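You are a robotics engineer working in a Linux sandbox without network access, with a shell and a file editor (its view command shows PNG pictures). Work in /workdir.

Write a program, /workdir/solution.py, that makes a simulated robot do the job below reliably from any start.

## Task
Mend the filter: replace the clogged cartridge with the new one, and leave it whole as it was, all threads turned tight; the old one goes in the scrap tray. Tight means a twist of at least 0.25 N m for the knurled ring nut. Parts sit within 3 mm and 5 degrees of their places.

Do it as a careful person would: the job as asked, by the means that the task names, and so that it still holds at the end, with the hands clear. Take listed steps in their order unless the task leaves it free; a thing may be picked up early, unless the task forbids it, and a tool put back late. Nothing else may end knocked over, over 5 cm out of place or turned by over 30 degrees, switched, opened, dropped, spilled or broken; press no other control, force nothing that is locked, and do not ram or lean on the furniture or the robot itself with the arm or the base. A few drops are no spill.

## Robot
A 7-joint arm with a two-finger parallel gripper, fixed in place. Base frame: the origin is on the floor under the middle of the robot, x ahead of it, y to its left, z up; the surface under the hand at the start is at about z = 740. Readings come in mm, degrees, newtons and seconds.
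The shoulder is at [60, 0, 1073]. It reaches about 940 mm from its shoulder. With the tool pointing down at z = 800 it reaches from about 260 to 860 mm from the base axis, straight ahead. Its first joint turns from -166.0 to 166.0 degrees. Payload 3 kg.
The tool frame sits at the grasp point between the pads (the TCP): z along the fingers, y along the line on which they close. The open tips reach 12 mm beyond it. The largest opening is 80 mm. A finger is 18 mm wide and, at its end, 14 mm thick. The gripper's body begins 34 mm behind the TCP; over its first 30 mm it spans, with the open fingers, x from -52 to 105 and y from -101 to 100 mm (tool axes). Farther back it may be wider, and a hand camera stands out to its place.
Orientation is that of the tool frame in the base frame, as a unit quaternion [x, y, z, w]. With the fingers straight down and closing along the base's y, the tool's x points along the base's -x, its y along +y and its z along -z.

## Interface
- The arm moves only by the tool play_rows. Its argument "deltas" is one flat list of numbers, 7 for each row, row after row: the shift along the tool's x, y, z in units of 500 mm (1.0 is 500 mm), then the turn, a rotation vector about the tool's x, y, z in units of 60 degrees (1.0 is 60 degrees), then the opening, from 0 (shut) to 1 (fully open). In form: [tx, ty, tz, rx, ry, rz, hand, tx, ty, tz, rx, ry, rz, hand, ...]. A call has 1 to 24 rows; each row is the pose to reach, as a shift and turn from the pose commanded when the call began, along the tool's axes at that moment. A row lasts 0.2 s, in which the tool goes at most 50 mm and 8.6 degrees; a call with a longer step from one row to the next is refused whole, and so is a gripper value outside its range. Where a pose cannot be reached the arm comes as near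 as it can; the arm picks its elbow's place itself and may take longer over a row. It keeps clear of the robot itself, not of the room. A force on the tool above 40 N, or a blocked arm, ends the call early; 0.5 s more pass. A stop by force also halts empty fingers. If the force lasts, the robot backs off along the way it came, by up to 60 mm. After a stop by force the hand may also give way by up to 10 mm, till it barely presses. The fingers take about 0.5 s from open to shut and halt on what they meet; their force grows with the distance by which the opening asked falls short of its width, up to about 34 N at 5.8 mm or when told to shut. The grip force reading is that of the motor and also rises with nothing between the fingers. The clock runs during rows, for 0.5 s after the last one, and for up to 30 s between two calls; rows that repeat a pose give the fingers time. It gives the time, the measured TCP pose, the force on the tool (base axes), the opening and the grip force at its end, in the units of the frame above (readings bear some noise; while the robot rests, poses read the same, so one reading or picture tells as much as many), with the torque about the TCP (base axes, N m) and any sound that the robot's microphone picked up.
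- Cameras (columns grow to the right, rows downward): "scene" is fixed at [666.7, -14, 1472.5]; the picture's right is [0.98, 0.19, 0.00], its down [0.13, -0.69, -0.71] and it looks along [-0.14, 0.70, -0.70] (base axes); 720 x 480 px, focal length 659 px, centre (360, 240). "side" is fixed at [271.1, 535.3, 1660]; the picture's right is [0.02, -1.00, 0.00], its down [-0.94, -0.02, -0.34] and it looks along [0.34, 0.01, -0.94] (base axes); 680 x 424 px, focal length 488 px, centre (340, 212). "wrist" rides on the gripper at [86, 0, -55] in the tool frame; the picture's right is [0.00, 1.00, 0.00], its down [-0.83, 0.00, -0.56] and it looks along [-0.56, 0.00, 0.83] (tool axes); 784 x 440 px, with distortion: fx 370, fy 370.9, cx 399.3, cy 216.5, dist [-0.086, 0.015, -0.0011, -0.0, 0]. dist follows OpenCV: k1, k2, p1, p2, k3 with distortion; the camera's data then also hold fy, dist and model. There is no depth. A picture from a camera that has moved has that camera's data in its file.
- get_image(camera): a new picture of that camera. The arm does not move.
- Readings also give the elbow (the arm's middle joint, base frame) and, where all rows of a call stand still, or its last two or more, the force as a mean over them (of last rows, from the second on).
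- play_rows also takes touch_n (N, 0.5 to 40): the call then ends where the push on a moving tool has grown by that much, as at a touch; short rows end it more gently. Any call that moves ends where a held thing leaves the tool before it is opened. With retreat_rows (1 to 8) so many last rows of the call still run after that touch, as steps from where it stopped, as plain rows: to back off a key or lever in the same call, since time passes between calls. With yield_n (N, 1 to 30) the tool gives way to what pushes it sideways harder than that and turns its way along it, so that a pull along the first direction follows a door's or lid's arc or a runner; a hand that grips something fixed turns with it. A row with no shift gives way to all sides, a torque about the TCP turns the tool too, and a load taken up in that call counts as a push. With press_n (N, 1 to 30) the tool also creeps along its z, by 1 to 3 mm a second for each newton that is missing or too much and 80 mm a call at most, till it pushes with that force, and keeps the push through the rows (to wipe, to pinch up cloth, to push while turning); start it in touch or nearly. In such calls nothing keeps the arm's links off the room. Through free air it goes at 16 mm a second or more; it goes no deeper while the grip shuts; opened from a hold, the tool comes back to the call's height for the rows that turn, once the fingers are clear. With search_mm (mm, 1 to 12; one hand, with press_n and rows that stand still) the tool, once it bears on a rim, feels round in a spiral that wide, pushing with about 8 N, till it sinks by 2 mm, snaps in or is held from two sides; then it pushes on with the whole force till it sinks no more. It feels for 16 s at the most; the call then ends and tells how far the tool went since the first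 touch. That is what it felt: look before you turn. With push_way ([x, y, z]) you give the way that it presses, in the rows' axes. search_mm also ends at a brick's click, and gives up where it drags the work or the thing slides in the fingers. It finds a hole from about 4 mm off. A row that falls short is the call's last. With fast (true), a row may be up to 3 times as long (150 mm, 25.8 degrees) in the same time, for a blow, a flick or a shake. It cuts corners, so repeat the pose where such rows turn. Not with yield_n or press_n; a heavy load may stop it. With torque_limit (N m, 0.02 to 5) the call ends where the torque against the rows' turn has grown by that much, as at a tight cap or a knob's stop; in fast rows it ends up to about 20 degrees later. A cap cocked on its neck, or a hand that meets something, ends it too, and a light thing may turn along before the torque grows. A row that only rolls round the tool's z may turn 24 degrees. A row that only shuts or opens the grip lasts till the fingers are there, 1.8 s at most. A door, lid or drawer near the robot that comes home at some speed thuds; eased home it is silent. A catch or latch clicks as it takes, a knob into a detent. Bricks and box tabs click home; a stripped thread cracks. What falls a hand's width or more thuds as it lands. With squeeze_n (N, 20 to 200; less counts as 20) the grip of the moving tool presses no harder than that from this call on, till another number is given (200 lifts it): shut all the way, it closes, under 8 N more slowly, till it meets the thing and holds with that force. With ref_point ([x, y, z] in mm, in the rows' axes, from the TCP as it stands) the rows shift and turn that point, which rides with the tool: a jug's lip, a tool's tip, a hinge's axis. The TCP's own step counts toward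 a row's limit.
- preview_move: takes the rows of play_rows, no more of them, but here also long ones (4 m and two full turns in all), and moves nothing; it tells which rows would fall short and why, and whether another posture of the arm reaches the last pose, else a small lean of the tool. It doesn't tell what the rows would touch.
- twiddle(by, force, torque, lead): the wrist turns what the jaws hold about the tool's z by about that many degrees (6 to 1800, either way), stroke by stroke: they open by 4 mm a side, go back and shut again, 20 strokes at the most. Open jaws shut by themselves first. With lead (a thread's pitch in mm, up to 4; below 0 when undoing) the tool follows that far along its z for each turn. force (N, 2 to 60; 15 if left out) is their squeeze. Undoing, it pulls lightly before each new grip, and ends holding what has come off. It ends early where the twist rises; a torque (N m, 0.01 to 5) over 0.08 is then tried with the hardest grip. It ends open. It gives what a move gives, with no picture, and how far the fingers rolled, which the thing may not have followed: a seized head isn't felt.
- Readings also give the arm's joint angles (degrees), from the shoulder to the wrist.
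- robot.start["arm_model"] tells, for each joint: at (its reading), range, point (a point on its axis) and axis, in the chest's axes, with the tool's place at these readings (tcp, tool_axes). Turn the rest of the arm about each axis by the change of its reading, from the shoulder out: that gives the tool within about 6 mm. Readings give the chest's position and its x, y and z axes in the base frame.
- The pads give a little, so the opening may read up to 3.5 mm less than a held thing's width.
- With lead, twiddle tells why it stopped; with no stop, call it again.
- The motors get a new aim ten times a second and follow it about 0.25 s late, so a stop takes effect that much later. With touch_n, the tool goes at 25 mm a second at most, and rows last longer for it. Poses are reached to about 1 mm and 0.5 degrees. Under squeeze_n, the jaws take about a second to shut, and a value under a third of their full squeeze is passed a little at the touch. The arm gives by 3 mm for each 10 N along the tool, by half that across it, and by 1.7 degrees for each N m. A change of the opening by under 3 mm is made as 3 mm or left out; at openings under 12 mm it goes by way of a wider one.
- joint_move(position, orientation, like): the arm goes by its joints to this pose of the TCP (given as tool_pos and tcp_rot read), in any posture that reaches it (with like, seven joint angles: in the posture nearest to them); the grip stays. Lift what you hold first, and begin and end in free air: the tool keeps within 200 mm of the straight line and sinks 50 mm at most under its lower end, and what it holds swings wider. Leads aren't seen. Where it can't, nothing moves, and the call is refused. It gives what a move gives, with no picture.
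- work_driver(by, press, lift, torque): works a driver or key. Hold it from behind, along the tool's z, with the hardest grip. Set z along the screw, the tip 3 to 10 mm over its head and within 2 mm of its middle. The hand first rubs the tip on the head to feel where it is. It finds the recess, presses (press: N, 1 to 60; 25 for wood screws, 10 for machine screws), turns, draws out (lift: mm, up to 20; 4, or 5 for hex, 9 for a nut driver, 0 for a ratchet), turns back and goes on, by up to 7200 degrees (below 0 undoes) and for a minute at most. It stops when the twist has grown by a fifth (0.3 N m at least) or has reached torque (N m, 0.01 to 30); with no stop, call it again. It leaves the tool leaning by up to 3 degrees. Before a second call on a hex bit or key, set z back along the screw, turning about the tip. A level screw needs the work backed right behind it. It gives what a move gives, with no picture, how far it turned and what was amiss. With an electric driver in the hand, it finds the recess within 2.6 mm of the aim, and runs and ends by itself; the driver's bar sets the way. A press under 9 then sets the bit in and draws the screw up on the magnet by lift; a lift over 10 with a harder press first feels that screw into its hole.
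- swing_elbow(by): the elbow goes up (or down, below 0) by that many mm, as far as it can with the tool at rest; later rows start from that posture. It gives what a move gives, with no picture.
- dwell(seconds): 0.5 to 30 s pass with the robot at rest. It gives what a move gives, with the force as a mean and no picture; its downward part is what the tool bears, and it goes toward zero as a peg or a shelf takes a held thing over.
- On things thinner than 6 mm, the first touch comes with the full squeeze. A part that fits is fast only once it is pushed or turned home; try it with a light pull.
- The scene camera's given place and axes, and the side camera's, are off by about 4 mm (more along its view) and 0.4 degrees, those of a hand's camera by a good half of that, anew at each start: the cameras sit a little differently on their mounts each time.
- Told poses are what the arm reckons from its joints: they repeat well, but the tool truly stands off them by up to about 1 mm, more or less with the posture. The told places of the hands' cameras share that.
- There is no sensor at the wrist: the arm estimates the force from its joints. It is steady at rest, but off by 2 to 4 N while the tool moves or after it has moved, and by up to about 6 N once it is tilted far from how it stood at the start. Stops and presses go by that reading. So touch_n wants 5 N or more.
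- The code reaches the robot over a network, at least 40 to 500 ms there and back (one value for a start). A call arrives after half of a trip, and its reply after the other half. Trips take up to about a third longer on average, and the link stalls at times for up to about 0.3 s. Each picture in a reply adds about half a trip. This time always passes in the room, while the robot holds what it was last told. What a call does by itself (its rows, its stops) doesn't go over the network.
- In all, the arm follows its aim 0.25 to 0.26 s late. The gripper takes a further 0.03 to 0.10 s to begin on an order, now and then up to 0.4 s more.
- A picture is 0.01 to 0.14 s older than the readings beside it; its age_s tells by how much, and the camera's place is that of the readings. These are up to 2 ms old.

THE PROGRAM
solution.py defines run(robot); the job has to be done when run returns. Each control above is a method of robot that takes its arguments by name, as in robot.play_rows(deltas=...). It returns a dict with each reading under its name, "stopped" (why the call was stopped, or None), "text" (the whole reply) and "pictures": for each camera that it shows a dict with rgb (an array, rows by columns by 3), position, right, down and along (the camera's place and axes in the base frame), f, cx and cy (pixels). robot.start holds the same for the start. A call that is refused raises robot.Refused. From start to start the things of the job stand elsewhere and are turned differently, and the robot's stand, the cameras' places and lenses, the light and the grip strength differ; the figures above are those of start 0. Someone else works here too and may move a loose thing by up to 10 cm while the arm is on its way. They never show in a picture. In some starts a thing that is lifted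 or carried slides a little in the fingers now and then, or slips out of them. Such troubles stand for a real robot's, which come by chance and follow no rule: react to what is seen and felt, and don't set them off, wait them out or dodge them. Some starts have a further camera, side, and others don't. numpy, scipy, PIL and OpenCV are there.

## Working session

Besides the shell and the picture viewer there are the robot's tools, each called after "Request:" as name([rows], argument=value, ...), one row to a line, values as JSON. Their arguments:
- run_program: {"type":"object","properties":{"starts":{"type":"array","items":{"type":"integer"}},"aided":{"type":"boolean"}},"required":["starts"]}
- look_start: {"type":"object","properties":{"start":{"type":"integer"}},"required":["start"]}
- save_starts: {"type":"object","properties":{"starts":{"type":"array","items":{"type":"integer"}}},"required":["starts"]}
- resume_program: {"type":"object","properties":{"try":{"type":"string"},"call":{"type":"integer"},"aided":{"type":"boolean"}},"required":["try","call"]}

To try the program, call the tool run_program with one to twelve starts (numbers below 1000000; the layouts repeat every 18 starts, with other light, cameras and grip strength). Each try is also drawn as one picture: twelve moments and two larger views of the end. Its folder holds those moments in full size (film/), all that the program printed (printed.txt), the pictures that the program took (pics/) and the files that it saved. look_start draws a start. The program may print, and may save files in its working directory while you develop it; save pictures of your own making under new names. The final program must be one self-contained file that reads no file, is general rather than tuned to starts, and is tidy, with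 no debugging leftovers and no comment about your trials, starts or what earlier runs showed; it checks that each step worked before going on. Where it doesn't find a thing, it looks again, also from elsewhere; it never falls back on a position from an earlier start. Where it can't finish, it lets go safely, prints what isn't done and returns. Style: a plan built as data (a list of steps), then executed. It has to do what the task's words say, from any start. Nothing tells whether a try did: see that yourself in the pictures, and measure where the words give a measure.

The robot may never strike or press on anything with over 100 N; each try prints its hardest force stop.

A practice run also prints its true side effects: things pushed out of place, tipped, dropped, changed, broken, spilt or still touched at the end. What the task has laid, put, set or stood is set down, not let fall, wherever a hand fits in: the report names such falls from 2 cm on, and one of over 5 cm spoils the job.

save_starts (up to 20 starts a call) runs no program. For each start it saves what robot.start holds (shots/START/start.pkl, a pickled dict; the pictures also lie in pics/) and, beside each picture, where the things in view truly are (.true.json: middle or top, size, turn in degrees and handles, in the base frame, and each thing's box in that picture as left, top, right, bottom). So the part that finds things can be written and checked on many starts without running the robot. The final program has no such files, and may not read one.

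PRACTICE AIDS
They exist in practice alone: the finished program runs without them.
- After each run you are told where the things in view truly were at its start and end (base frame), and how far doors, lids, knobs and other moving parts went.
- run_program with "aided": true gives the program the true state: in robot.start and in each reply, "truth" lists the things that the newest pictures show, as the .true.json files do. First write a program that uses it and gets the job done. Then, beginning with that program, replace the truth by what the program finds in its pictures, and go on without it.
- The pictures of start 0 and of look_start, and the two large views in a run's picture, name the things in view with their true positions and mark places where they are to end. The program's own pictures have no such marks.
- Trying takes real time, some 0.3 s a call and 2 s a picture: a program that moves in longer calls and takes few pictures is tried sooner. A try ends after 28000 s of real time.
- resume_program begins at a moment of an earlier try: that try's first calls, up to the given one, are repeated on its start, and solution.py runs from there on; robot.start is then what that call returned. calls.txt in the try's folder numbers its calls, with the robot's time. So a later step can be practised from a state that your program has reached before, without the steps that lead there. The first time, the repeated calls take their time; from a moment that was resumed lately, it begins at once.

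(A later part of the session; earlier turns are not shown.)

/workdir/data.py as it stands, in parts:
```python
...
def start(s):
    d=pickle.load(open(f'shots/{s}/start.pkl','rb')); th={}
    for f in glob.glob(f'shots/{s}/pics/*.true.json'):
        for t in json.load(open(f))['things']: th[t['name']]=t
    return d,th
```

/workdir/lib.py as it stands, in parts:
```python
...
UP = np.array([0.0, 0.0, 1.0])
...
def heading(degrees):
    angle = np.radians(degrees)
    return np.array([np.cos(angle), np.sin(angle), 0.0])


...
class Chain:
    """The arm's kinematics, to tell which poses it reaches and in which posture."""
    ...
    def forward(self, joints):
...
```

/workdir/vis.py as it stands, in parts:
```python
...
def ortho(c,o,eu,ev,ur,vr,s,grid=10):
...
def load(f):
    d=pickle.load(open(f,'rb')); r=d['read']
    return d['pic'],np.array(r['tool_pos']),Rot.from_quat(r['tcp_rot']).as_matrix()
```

```bash
cd /workdir && cat src/aided.py src/dev_log.py build.sh data.py vis.py mont.py lg.sh
```

```text
class Job:
    def __init__(self, robot):
        self.robot = robot; self.arm = Arm(robot); self.room = Room(); self.held = []; self.T = {}
        self.absorb(robot.start)
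    def absorb(self, r):
        for t in r.get('truth') or []: self.T[t['name']] = t
        T, room = self.T, self.room
        if room.filter is None:
            c = T['filter dome']; room.filter = Fixture(np.array([*c['centre'][:2], 740.]), c['yaw'])
        c = T['oilf scrap']; room.tray = Fixture(np.array([*c['top'][:2], 740.]), c['yaw'])
        if 'leaflet' in T:
            c = T['leaflet']; room.leaflet = Fixture(np.array([*c['centre'][:2], 740.]) - 96 * heading(c['yaw'] + 90), c['yaw'])
        for k, n in (('new','new cartridge'),('old','clogged cartridge'),('dome','filter dome'),('nut','knurled ring nut')):
            if k in [h.kind for h in self.held]: room.parts.pop(k, None); continue
            if n in T:
                p = Part(k, np.array(T[n]['centre'], float)); p.foot[2] -= p.height / 2; room.parts[k] = p
    def look(self, tag, cams=('wrist',)):
        for cam in cams:
            r = self.robot.get_image(camera=cam); SAVE(self.arm, r, cam, tag); self.absorb(r)
    def skin(self):
        return np.vstack([hand_skin(self.arm.opening if not self.held else self.arm.width)] + [h.skin() for h in self.held])
    def travel(self, goal):
        arm = self.arm; skin = self.skin()
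        path = self.room.route(arm.aim, goal, skin, 12.)
        if not arm.chain.reaches([arm.aim] + path, arm.joints):
            p = arm.chain.shoulder + 580 * heading(arm.chain.radial(goal)); p[2] = self.room.bench + 200
            a, b = hand_pose(p, *arm.aim[3:]), hand_pose(p, *goal[3:])
            path = self.room.route(arm.aim, a, skin, 12.) + self.room.route(a, b, skin, 12.) + self.room.route(b, goal, skin, 12.)
            NOTE('via', arm.chain.reaches([arm.aim] + path, arm.joints))
        ok = arm.follow(path, step=20 if self.held else 35)
        if not ok:
            NOTE('travel stopped', self.arm.reading['stopped']); self.robot.dwell(seconds=2); self.look('stop', ('wrist', 'scene')); raise Trouble('stop')
        return ok
    def plain(self, point): return hand_pose(point, self.arm.chain.plain_yaw(point))
    def nut_pose(self, yaw, z, back=6.):
        return hand_pose(self.room.on_axis(z) - back * heading(yaw), yaw, 55.)
    def arc(self, a, b, z, opening, step=8.):
        n = int(np.ceil(abs(b - a) / step))
        return [(self.nut_pose(y, z), opening) for y in np.linspace(a, b, n + 1)[1:]]
    def pick(self, kind, depth):
        arm, room = self.arm, self.room
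        for attempt in range(3):
            part = room.parts[kind]; pt = part.along(part.height - depth); best = None
            skin = hand_skin(2 * part.radius + 24)
            for tilt in (0, 30, 45):
                for d in (0, 20, -20, 40, -40, 60, -60, 90, -90, 120, 150, 180):
                    pose = hand_pose(pt, arm.chain.plain_yaw(pt) + d, tilt)
                    c = min(room.clearance(raised(pose, h), skin, (kind, 'nut', 'dome') if kind == 'dome' else (kind,)) for h in (0, 20, 40))
                    s = min(c, 20) - abs(d) / 30 - tilt
                    if c > 4 and (best is None or s > best[0]) and all(arm.chain.posture(raised(pose, h)) is not None for h in (0, 80)): best = (s, pose, c)
            pose = best[1]; NOTE('pick', kind, pose.round(), best[2])
            self.travel(raised(pose, 80)); self.look('pick_' + kind, ('wrist', 'scene'))
            if np.linalg.norm(room.parts[kind].foot - part.foot) < 3: break
        arm.set_opening(2 * part.radius + 24); arm.follow([raised(pose, 35)]); arm.settle(raised(pose, 35)); self.look('pick2_' + kind)
        arm.follow([pose], touch_n=8); arm.set_opening(0)
        NOTE('width', arm.width)
        if arm.width < 20: raise Trouble('empty')
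        self.held = [room.parts[k].in_hand(arm.place, arm.axes) for k in ([kind] + (['nut'] if kind == 'dome' else []))]
        if kind == 'dome': self.held[1].foot = self.held[0].foot + [0, 0, 6]
        for h in self.held: room.parts.pop(h.kind)
        self.look('held0_' + kind)
        return pose
    def put(self, foot, yaw, tilt=0., above=20.):
        arm = self.arm; h = self.held[0]
        pose = hand_pose(foot - hand_axes(hand_pose(foot, yaw, tilt)) @ h.foot, yaw, tilt)
        self.travel(raised(pose, above)); arm.settle(raised(pose, above)); self.look('held1_' + h.kind, ('wrist', 'scene'))
        arm.follow([raised(pose, -8)], touch_n=8, step=5); NOTE('put', h.kind, 'dz', arm.place[2] - pose[2])
        self.look('held2_' + h.kind)
        arm.set_opening(2 * h.radius + 20); self.held = []
        arm.follow([raised(arm.aim, 80)], step=20); arm.set_opening(80); self.look('put_' + h.kind, ('wrist', 'scene'))
    def spot(self):
        room = self.room; best = None
        for r in (110, 130, 150):
            for a in range(-70, 71, 10):
                p = room.filter.foot + r * heading(room.filter.yaw - 90 + a)
                s = min(room.distance(p + 15 * UP, ('bench',)), 70) - r / 10 - abs(a) / 20
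                if best is None or s > best[0]: best = (s, p)
        return best[1]
    def run(self):
        arm, room = self.arm, self.room
        top = room.on_axis(SEAT + DOME_HEIGHT)
        arm.take_posture(self.plain(top + 170 * UP - 80 * heading(arm.chain.radial(top)))); self.look('survey', ('wrist', 'scene'))
        for d in (0, -70, 70):
            self.travel(self.plain(top + 40 * UP) + [0, 0, 0, d, 0]); self.look('cal')
        rad = arm.chain.radial(top) + 360; a0, a1 = rad - 95, rad - 25; z = NUT_TIGHT + 3
        def enter(yaw, z):
            self.travel(self.nut_pose(yaw, z + 100, 50)); arm.follow([self.nut_pose(yaw, z + 25, 45)]); arm.settle(arm.aim.copy()); arm.follow([self.nut_pose(yaw, z)], touch_n=10)
        def leave(yaw, z):
            arm.follow([self.nut_pose(yaw, z + 25, 45), self.nut_pose(yaw, z + 100, 50)], step=20); arm.set_opening(80)
        enter(a0, z)
        for k in range(40):
            z2 = z + 70 / 360 * PITCH
            arm.play([(self.nut_pose(a0, z), 0)] + self.arc(a0, a1, z2, 0) + [(self.nut_pose(a1, z2 + 4), 0)] * 2); z = z2
            free = arm.place[2] - arm.aim[2] > -1.5 and arm.force[2] > -5
            arm.play([(self.nut_pose(a1, z), 0)] * 2 + [(self.nut_pose(a1, z), 72)] + ([] if free else self.arc(a1, a0, z, 72)))
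            arm.aim[:3] += 0.25 * (arm.place - arm.aim[:3])
            if free: break
        NOTE('free after', k + 1); leave(a1, z); self.look('loose')
        self.pick('dome', 21); arm.follow([raised(arm.aim, 75)], step=10); self.look('held_dome')
        p = self.spot(); self.put(p, arm.chain.plain_yaw(p))
        self.pick('old', 15); arm.follow([raised(arm.aim, 35)], step=10); self.look('held_old')
        t = room.tray.foot.copy(); self.travel(self.plain(t + 100 * UP)); self.look('tray', ('wrist', 'scene'))
        self.put(room.tray.foot + TRAY_FLOOR * UP, arm.chain.plain_yaw(t))
        pose = self.pick('new', 15); arm.follow([raised(arm.aim, 20)], step=10); self.look('held_new')
        if pose[4]:
            p = self.spot(); self.put(p, arm.chain.radial(p) + 300, pose[4]); self.pick('new', 15); arm.follow([raised(arm.aim, 20)], step=10)
        self.put(room.on_axis(SEAT), arm.chain.plain_yaw(top), above=36)
        self.pick('dome', 21); arm.follow([raised(arm.aim, 25)], step=10); self.look('held_dome')
        self.put(room.on_axis(SEAT), arm.chain.plain_yaw(top), above=76)
        self.look('end', ('wrist', 'scene'))

def run(robot):
    try: Job(robot).run()
    except Trouble as e: NOTE('TROUBLE', e)


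import pickle, os
_LOGF = open('log.txt', 'w')
def LOG(arm, what, pose, options):
    r = arm.reading
    std = ('time','tool_pos','tcp_rot','wrist_force','ft_torque','width','grip_force','joint angles','elbow','chest position','chest axes',"joints allow a turn about the tool's z of",'mean force')
    extra = [l[:160] for l in r['text'].split('\n') if l.split(':')[0] not in std]
    T = {t['name']: t for t in r.get('truth') or []}
    tt = ' '.join('%s%s/%d/%d' % (k, [int(v) for v in T[n]['centre']], T[n]['yaw'], T[n]['tilt']) for k, n in (('N','new cartridge'),('O','clogged cartridge'),('D','filter dome'),('R','knurled ring nut'),('T','scrap tray')) if n in T)
    print('%.1f' % r['time'], what, np.round(pose, 1).tolist(), 'd', np.round(np.array(r['tool_pos']) - pose[:3], 1).tolist(), 'F', r['wrist_force'], 'T', r['ft_torque'], 'w', r['width'], 'g', r['grip_force'], 'q', [int(v) for v in r['joint angles']], options or '', tt, extra or '', file=_LOGF, flush=True)
def NOTE(*a):
    print('#', *a, file=_LOGF, flush=True)
    if str(a[0]).isupper() or a[0] in ('travel stopped','via'): print(*a)
_N = [0]
def SAVE(arm, reply, cam, tag):
    _N[0] += 1
    pickle.dump({'pic': reply['pictures'][cam], 'read': {k: v for k, v in arm.reading.items() if k != 'pictures'}, 'truth': reply.get('truth'), 'cam': cam}, open('p%03d_%s_%s.pkl' % (_N[0], tag, cam), 'wb'))
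    print('# picture', _N[0], tag, cam, file=_LOGF, flush=True)
#!/bin/bash
cd /workdir; cat src/10_head.py src/20_arm.py src/30_room.py src/40_view.py $(ls src/5*.py 2>/dev/null) > lib.py
import pickle,json,glob,numpy as np
def start(s):
    d=pickle.load(open(f'shots/{s}/start.pkl','rb')); th={}
    for f in glob.glob(f'shots/{s}/pics/*.true.json'):
        for t in json.load(open(f))['things']: th[t['name']]=t
    return d,th
import numpy as np, cv2, pickle, json
from scipy.spatial.transform import Rotation as Rot
def proj(c,P):
    P=np.asarray(P,float)-np.asarray(c['position'])
    z=P@np.asarray(c['along']); x=P@np.asarray(c['right'])/z; y=P@np.asarray(c['down'])/z
    if 'dist' in c:
        k1,k2,p1,p2,k3=c['dist']; r2=x*x+y*y; g=1+r2*(k1+r2*(k2+r2*k3))
        x,y=x*g+2*p1*x*y+p2*(r2+2*x*x), y*g+p1*(r2+2*y*y)+2*p2*x*y
    return np.stack([c['cx']+c['f']*x,c['cy']+c.get('fy',c['f'])*y],-1)
def ortho(c,o,eu,ev,ur,vr,s,grid=10):
    u=np.arange(ur[0],ur[1],1/s); v=np.arange(vr[0],vr[1],1/s)
    U,V=np.meshgrid(u,v); P=np.asarray(o)+U[...,None]*eu+V[...,None]*ev
    q=proj(c,P).astype(np.float32)
    im=cv2.remap(c['rgb'],q[...,0],q[...,1],cv2.INTER_CUBIC)[:,:,::-1].copy()
    if grid:
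        ov=im.copy()
        for a in range(int(np.ceil(ur[0]/grid))*grid,int(ur[1]),grid):
            cv2.line(ov,(int((a-ur[0])*s),0),(int((a-ur[0])*s),im.shape[0]),(0,0,255) if a==0 else (255,255,0),1)
            if a%(2*grid)==0: cv2.putText(im,str(a),(int((a-ur[0])*s),12),0,.4,(0,255,0)); cv2.putText(ov,str(a),(int((a-ur[0])*s),12),0,.4,(0,255,0))
        for a in range(int(np.ceil(vr[0]/grid))*grid,int(vr[1]),grid):
            cv2.line(ov,(0,int((a-vr[0])*s)),(im.shape[1],int((a-vr[0])*s)),(0,0,255) if a==0 else (255,255,0),1)
            if a%(2*grid)==0: cv2.putText(im,str(a),(0,int((a-vr[0])*s)),0,.4,(0,255,0)); cv2.putText(ov,str(a),(0,int((a-vr[0])*s)),0,.4,(0,255,0))
        im=cv2.addWeighted(im,.7,ov,.3,0)
    return im
def load(f):
    d=pickle.load(open(f,'rb')); r=d['read']
    return d['pic'],np.array(r['tool_pos']),Rot.from_quat(r['tcp_rot']).as_matrix()
import sys,cv2,numpy as np
# usage: mont.py out cols scale file[:x0,y0,x1,y1] ...
out,cols,sc=sys.argv[1],int(sys.argv[2]),float(sys.argv[3])
ims=[]
for a in sys.argv[4:]:
    f,*c=a.split(':')
    im=cv2.imread(f)
    if c:
        x0,y0,x1,y1=map(int,c[0].split(',')); im=im[y0:y1,x0:x1]
    ims.append(cv2.resize(im,None,fx=sc,fy=sc,interpolation=cv2.INTER_CUBIC if sc>1 else cv2.INTER_AREA))
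H=max(i.shape[0] for i in ims);W=max(i.shape[1] for i in ims)
rows=-(-len(ims)//cols)
g=np.zeros((rows*H,cols*W,3),np.uint8)
for k,i in enumerate(ims): g[k//cols*H:k//cols*H+i.shape[0],k%cols*W:k%cols*W+i.shape[1]]=i
cv2.imwrite(out,g)
#!/bin/bash
# lg.sh run from to keys
awk -v a=$2 -v b=$3 '{ if ($1!="#") t=$1+0; if (t>=a && t<=b) print }' runs/$1/log.txt | grep -v "^# picture" | python3 -c "
import sys,re
keys='$4'
for l in sys.stdin:
    l=re.sub(r' ([NODRT])\[[^\]]*\]/-?\d+/\d+',lambda m:m[0] if m[1] in keys else '',l.rstrip())
    l=re.sub(r' T \[[^\]]*\]','',l) if 'q' not in keys else l
    l=re.sub(r' q \[[^\]]*\]','',l) if 'j' not in keys else l
    l=l.replace(', ',',').replace('stopped in row','stop').replace(': the force on the tool changed by as much as was asked; the commanded pose now lies on the row\'s line,as far along as the tool got',' touch')
    print(l[:260])
"
```

```bash
cd /workdir && ls runs/011_start3 shots/3 shots/3/pics && python3 -c "
import data
for s in range(18):
    d,t=data.start(s); print(s, list(d['pictures']), [ (k,[int(x) for x in v.get('centre',v.get('top'))],int(v['yaw'])) for k,v in t.items() if k in ('filter dome','new cartridge','oilf scrap')], d['tool_pos'])
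print(t.keys())
"
```

```text
runs/011_start3:
calls.txt
film
film.png
log.txt
p001_survey_wrist.pkl
p002_survey_scene.pkl
p003_cal_wrist.pkl
p004_cal_wrist.pkl
p005_cal_wrist.pkl
p006_loose_wrist.pkl
p007_pick_dome_wrist.pkl
p008_pick_dome_scene.pkl
p009_pick2_dome_wrist.pkl
p010_held0_dome_wrist.pkl
p011_held_dome_wrist.pkl
p012_held1_dome_wrist.pkl
p013_held1_dome_scene.pkl
p014_held2_dome_wrist.pkl
p015_put_dome_wrist.pkl
p016_put_dome_scene.pkl
p017_pick_old_wrist.pkl
p018_pick_old_scene.pkl
p019_pick2_old_wrist.pkl
p020_held0_old_wrist.pkl
p021_held_old_wrist.pkl
p022_tray_wrist.pkl
p023_tray_scene.pkl
p024_held1_old_wrist.pkl
p025_held1_old_scene.pkl
p026_held2_old_wrist.pkl
p027_put_old_wrist.pkl
p028_put_old_scene.pkl
p029_pick_new_wrist.pkl
p030_pick_new_scene.pkl
p031_pick2_new_wrist.pkl
p032_held0_new_wrist.pkl
p033_held_new_wrist.pkl
p034_held1_new_wrist.pkl
p035_held1_new_scene.pkl
p036_held2_new_wrist.pkl
p037_put_new_wrist.pkl
p038_put_new_scene.pkl
p039_pick_dome_wrist.pkl
p040_pick_dome_scene.pkl
p041_pick2_dome_wrist.pkl
p042_held0_dome_wrist.pkl
p043_held_dome_wrist.pkl
p044_held1_dome_wrist.pkl
p045_held1_dome_scene.pkl
p046_held2_dome_wrist.pkl
p047_put_dome_wrist.pkl
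p048_put_dome_scene.pkl
p049_end_wrist.pkl
p050_end_scene.pkl
pics
printed.txt
solution.py

shots/3:
pics
start.pkl

shots/3/pics:
000_scene.json
000_scene.png
000_scene.true.json
000_side.json
000_side.png
000_side.true.json
000_wrist.json
000_wrist.png
000_wrist.true.json
0 ['scene', 'wrist', 'side'] [('new cartridge', [760, 477, 767], 65), ('filter dome', [594, 523, 827], -45), ('oilf scrap', [424, 633, 744], -73)] [390.3, 401.3, 1016.4]
1 ['scene', 'wrist', 'side'] [('new cartridge', [539, -56, 767], 127), ('filter dome', [640, -50, 827], -90), ('oilf scrap', [671, 145, 744], -66)] [505.8, 202.6, 1047.1]
2 ['scene', 'wrist', 'side'] [('new cartridge', [775, -321, 767], 144), ('filter dome', [640, -150, 827], -90), ('oilf scrap', [579, 111, 744], -63)] [421.1, -321.1, 1030.5]
3 ['scene', 'wrist', 'side'] [('new cartridge', [682, 276, 767], 169), ('filter dome', [594, 382, 827], -45), ('oilf scrap', [426, 487, 744], -40)] [169.9, 390.4, 1095.8]
4 ['scene', 'wrist', 'side'] [('new cartridge', [654, -174, 767], -79), ('filter dome', [640, -50, 827], -90), ('oilf scrap', [655, 141, 744], -74)] [459.1, -104.5, 1050.9]
5 ['scene', 'wrist', 'side'] [('new cartridge', [522, 338, 767], -121), ('filter dome', [594, 453, 827], -45), ('oilf scrap', [442, 611, 744], -11)] [483.7, -5.0, 1043.7]
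6 ['scene', 'wrist', 'side'] [('new cartridge', [564, -715, 767], 64), ('filter dome', [523, -594, 827], -135), ('oilf scrap', [571, -369, 744], -94)] [306.1, -325.7, 1016.5]
7 ['scene', 'wrist', 'side'] [('new cartridge', [543, -407, 767], -72), ('filter dome', [640, -150, 827], -90), ('oilf scrap', [638, 96, 744], -71)] [397.9, 101.9, 1063.1]
8 ['scene', 'wrist', 'side'] [('new cartridge', [693, -441, 767], 73), ('filter dome', [640, -200, 827], -90), ('oilf scrap', [567, 39, 744], -55)] [471.5, -232.7, 1038.4]
9 ['scene', 'wrist', 'side'] [('new cartridge', [607, 378, 767], -37), ('filter dome', [594, 523, 827], -45), ('oilf scrap', [344, 663, 744], -14)] [375.8, 128.2, 1050.8]
10 ['scene', 'wrist', 'side'] [('new cartridge', [679, 233, 767], 116), ('filter dome', [590, 250, 827], -90), ('oilf scrap', [592, 420, 744], -101)] [391.0, 144.9, 1072.5]
11 ['scene', 'wrist', 'side'] [('new cartridge', [602, 274, 767], 145), ('filter dome', [665, 382, 827], -45), ('oilf scrap', [515, 508, 744], -4)] [473.8, 104.2, 1051.2]
12 ['scene', 'wrist', 'side'] [('new cartridge', [683, 608, 767], -142), ('filter dome', [559, 488, 827], -45), ('oilf scrap', [454, 628, 744], -40)] [426.7, 261.9, 1031.7]
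13 ['scene', 'wrist', 'side'] [('new cartridge', [603, 164, 767], -18), ('filter dome', [594, 382, 827], -45), ('oilf scrap', [476, 562, 744], -9)] [383.1, 296.9, 1079.7]
14 ['scene', 'wrist', 'side'] [('new cartridge', [818, 270, 767], 118), ('filter dome', [665, 382, 827], -45), ('oilf scrap', [412, 497, 744], -10)] [371.5, 311.8, 1051.0]
15 ['scene', 'wrist', 'side'] [('new cartridge', [688, 402, 767], -92), ('filter dome', [594, 523, 827], -45), ('oilf scrap', [491, 680, 744], -54)] [390.5, 126.3, 1083.3]
16 ['scene', 'wrist', 'side'] [('new cartridge', [678, 539, 767], -80), ('filter dome', [665, 382, 827], -45), ('oilf scrap', [448, 552, 744], -66)] [336.7, 447.3, 1047.1]
17 ['scene', 'wrist', 'side'] [('new cartridge', [742, 271, 767], -105), ('filter dome', [629, 346, 827], -45), ('oilf scrap', [410, 462, 744], -55)] [344.1, 441.5, 1071.0]
dict_keys(['new cartridge', 'filter dome', 'knurled ring nut', 'clogged cartridge', 'oilf scrap', 'scrap tray'])
```

View /workdir/start0/pics/000_scene.png

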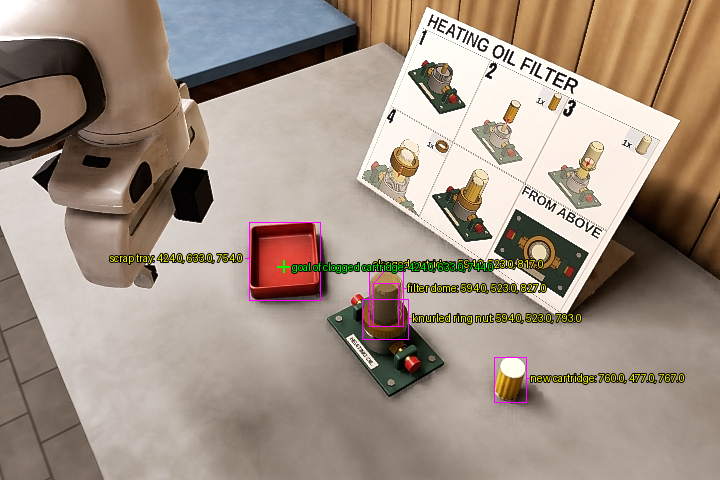

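```bash
cd /workdir && cat > pk.py <<'E'
import sys,pickle,cv2,numpy as np,glob
# pk.py out cols scale pattern[:crop] ...
out,cols,sc=sys.argv[1],int(sys.argv[2]),float(sys.argv[3])
ims=[]
for a in sys.argv[4:]:
    f,*c=a.split(':')
    for g in sorted(glob.glob(f)):
        im=pickle.load(open(g,'rb'))['pic']['rgb'][:,:,::-1].copy()
        if c:
            x0,y0,x1,y1=map(int,c[0].split(',')); im=im[y0:y1,x0:x1]
        im=cv2.resize(im,None,fx=sc,fy=sc,interpolation=cv2.INTER_CUBIC if sc>1 else cv2.INTER_AREA)
        cv2.putText(im,g.split('/')[-2][4:]+' '+g.split('/')[-1][:-4],(3,12),0,.42,(255,0,255),1)
        ims.append(im)
H=max(i.shape[0] for i in ims);W=max(i.shape[1] for i in ims)
rows=-(-len(ims)//cols)
g=np.zeros((rows*H,cols*W,3),np.uint8)
for k,i in enumerate(ims): g[k//cols*H:k//cols*H+i.shape[0],k%cols*W:k%cols*W+i.shape[1]]=i
cv2.imwrite(out,g)
E
python3 pk.py v/a.png 2 1 'runs/011_start3/p00[1345]*' 'runs/011_start3/p009*' 'runs/011_start3/p011*'
```

```text
(no output)
```

View /workdir/v/a.png

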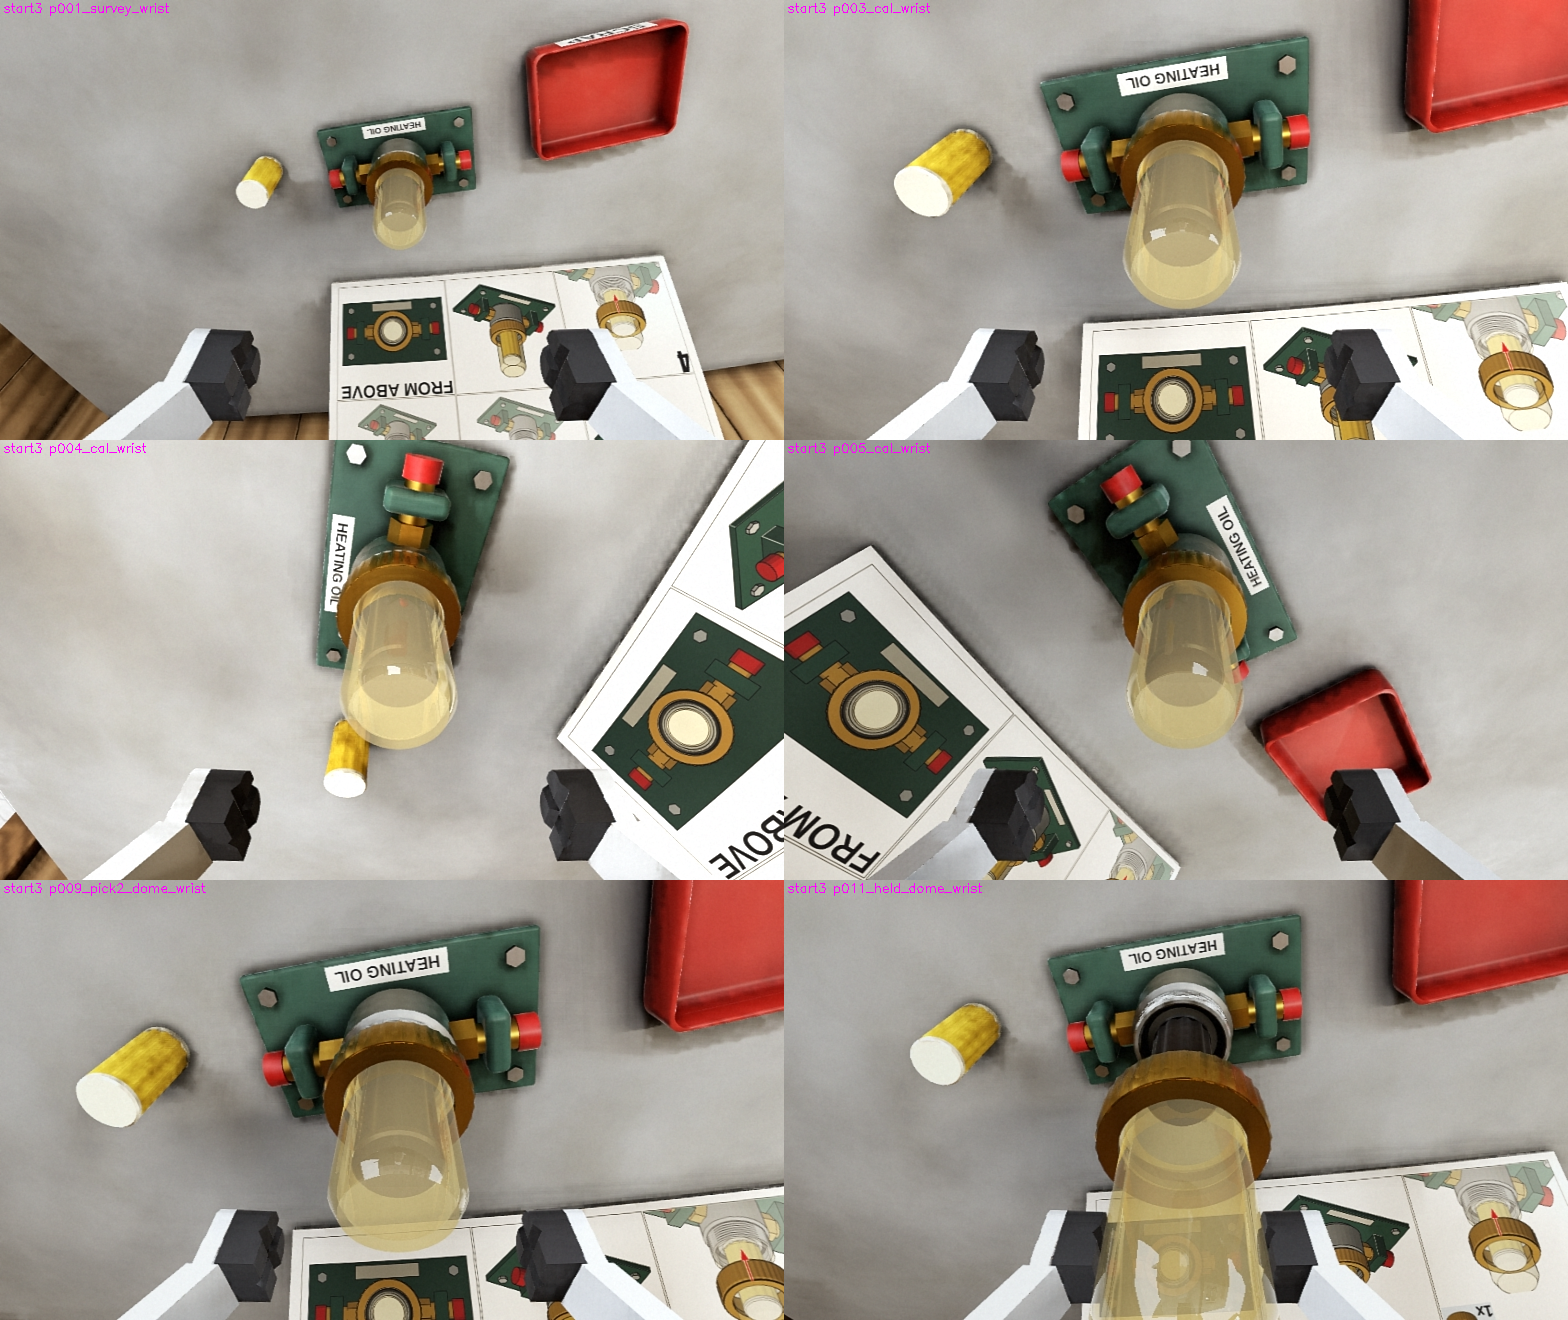

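Request:
save_starts(starts=[18,19,20,21,22,23,24,25,26,27,28,29,30,31,32,33,34,35,36,37])

```text
shots/18: start.pkl, pics/000_scene.true.json, pics/000_wrist.true.json, pics/000_side.true.json
shots/19: start.pkl, pics/000_scene.true.json, pics/000_wrist.true.json, pics/000_side.true.json
shots/20: start.pkl, pics/000_scene.true.json, pics/000_wrist.true.json, pics/000_side.true.json
shots/21: start.pkl, pics/000_scene.true.json, pics/000_wrist.true.json, pics/000_side.true.json
shots/22: start.pkl, pics/000_scene.true.json, pics/000_wrist.true.json, pics/000_side.true.json
shots/23: start.pkl, pics/000_scene.true.json, pics/000_wrist.true.json, pics/000_side.true.json
shots/24: start.pkl, pics/000_scene.true.json, pics/000_wrist.true.json, pics/000_side.true.json
shots/25: start.pkl, pics/000_scene.true.json, pics/000_wrist.true.json, pics/000_side.true.json
shots/26: start.pkl, pics/000_scene.true.json, pics/000_wrist.true.json, pics/000_side.true.json
shots/27: start.pkl, pics/000_scene.true.json, pics/000_wrist.true.json, pics/000_side.true.json
shots/28: start.pkl, pics/000_scene.true.json, pics/000_wrist.true.json, pics/000_side.true.json
shots/29: start.pkl, pics/000_scene.true.json, pics/000_wrist.true.json, pics/000_side.true.json
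shots/30: start.pkl, pics/000_scene.true.json, pics/000_wrist.true.json, pics/000_side.true.json
shots/31: start.pkl, pics/000_scene.true.json, pics/000_wrist.true.json, pics/000_side.true.json
shots/32: start.pkl, pics/000_scene.true.json, pics/000_wrist.true.json, pics/000_side.true.json
shots/33: start.pkl, pics/000_scene.true.json, pics/000_wrist.true.json, pics/000_side.true.json
shots/34: start.pkl, pics/000_scene.true.json, pics/000_wrist.true.json, pics/000_side.true.json
shots/35: start.pkl, pics/000_scene.true.json, pics/000_wrist.true.json, pics/000_side.true.json
shots/36: start.pkl, pics/000_scene.true.json, pics/000_wrist.true.json, pics/000_side.true.json
shots/37: start.pkl, pics/000_scene.true.json, pics/000_wrist.true.json, pics/000_side.true.json
```

```bash
cd /workdir && python3 - <<'E'
import pickle,numpy as np,cv2,data
from vis import *
from lib import *
d,t=data.start(3)
print({k:(v if k not in('pictures','text') else '..') for k,v in d.items()})
c=Chain(d); print(c.forward(np.array(d['joint angles']))[2].round())
# leaflet ortho
ims=[]
for s,cen in ((3,(715,632,-48)),(8,(905,-117,-105))):
    x=pickle.load(open(f'runs/011_start{s}/p002_survey_scene.pkl','rb'))
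    L=[q for q in x['truth'] if q['name']=='leaflet']; print(L)
    yaw=cen[2]; foot=np.array([cen[0],cen[1],740.])-96*heading(yaw+90)
    ev=heading(yaw+90)*np.sin(np.radians(35))+UP*np.cos(np.radians(35))
    for f in ('p002_survey_scene','p001_survey_wrist'):
        x=pickle.load(open(f'runs/011_start{s}/{f}.pkl','rb'))
        ims.append(ortho(x['pic'],foot,heading(yaw),-ev,(-230,230),(-340,20),1.6,20))
cv2.imwrite('v/a.png',np.vstack([np.hstack(ims[:2]),np.hstack(ims[2:])]))
E
```

```text
{'stopped': None, 'text': '..', 'time': 0.0, 'tool_pos': [169.9, 390.4, 1095.8], 'tcp_rot': [0.001, 1.0, 0.0, -0.001], 'wrist_force': [0.0, 0.0, 0.0], 'ft_torque': [0.01, -0.01, 0.0], 'width': 80.0, 'grip_force': 0.1, 'joint angles': [73.4, -26.1, 0.8, 141.5, 0.5, 64.6, 73.9], 'elbow': [40.0, -62.1, 1393.2], 'chest position': [-0.0, 0.1, 1072.9], 'chest axes': [[1.0, 0.0, 0.0], [0.0, 1.0, 0.0], [0.0, 0.0, 1.0]], 'pictures': '..', 'arm_model': {'at': [73.37, -26.05, 0.77, 141.46, 0.48, 64.6, 73.95], 'range': [[-164.0, 164.0], [-99.0, 99.0], [-164.0, 164.0], [6.0, 174.0], [-164.0, 164.0], [-33.0, 179.0], [-209.0, 119.0]], 'point': [[60.0, 0.0, 0.0], [60.0, 0.0, 0.0], [20.3, -133.0, 283.9], [40.4, -61.6, 320.1], [145.9, 305.8, 229.9], [145.9, 305.8, 229.9], [170.2, 390.3, 122.8]], 'axis': [[0.0, 0.0, 1.0], [-0.9582, 0.2862, 0.0], [-0.1257, -0.4208, 0.8984], [-0.9615, 0.2747, -0.0059], [0.2505, 0.8678, -0.4291], [-0.9605, 0.2781, 0.0016], [-0.0016, 0.0002, -1.0]], 'slides': [False, False, False, False, False, False, False], 'tcp': [170.1, 390.3, 22.8], 'tool_axes': [[-1.0, 0.0017, 0.0016], [0.0017, 1.0, 0.0002], [-0.0016, 0.0002, -1.0]]}}
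[[  60.    0. 1073.]
 [  60.    0. 1073.]
 [  20. -133. 1357.]
 [  40.  -62. 1393.]
 [ 145.  306. 1303.]
 [ 145.  306. 1303.]
 [ 170.  390. 1196.]]
[{'name': 'leaflet', 'centre': [715.0, 632.0, 873.0], 'size': [420.0, 193.0, 265.0], 'yaw': -48.0, 'tilt': 0, 'foot_top_z': [740.0, 1005.0]}]
[{'name': 'leaflet', 'centre': [905.0, -117.0, 873.0], 'size': [420.0, 193.0, 265.0], 'yaw': -105.0, 'tilt': 0, 'foot_top_z': [740.0, 1005.0]}]
```

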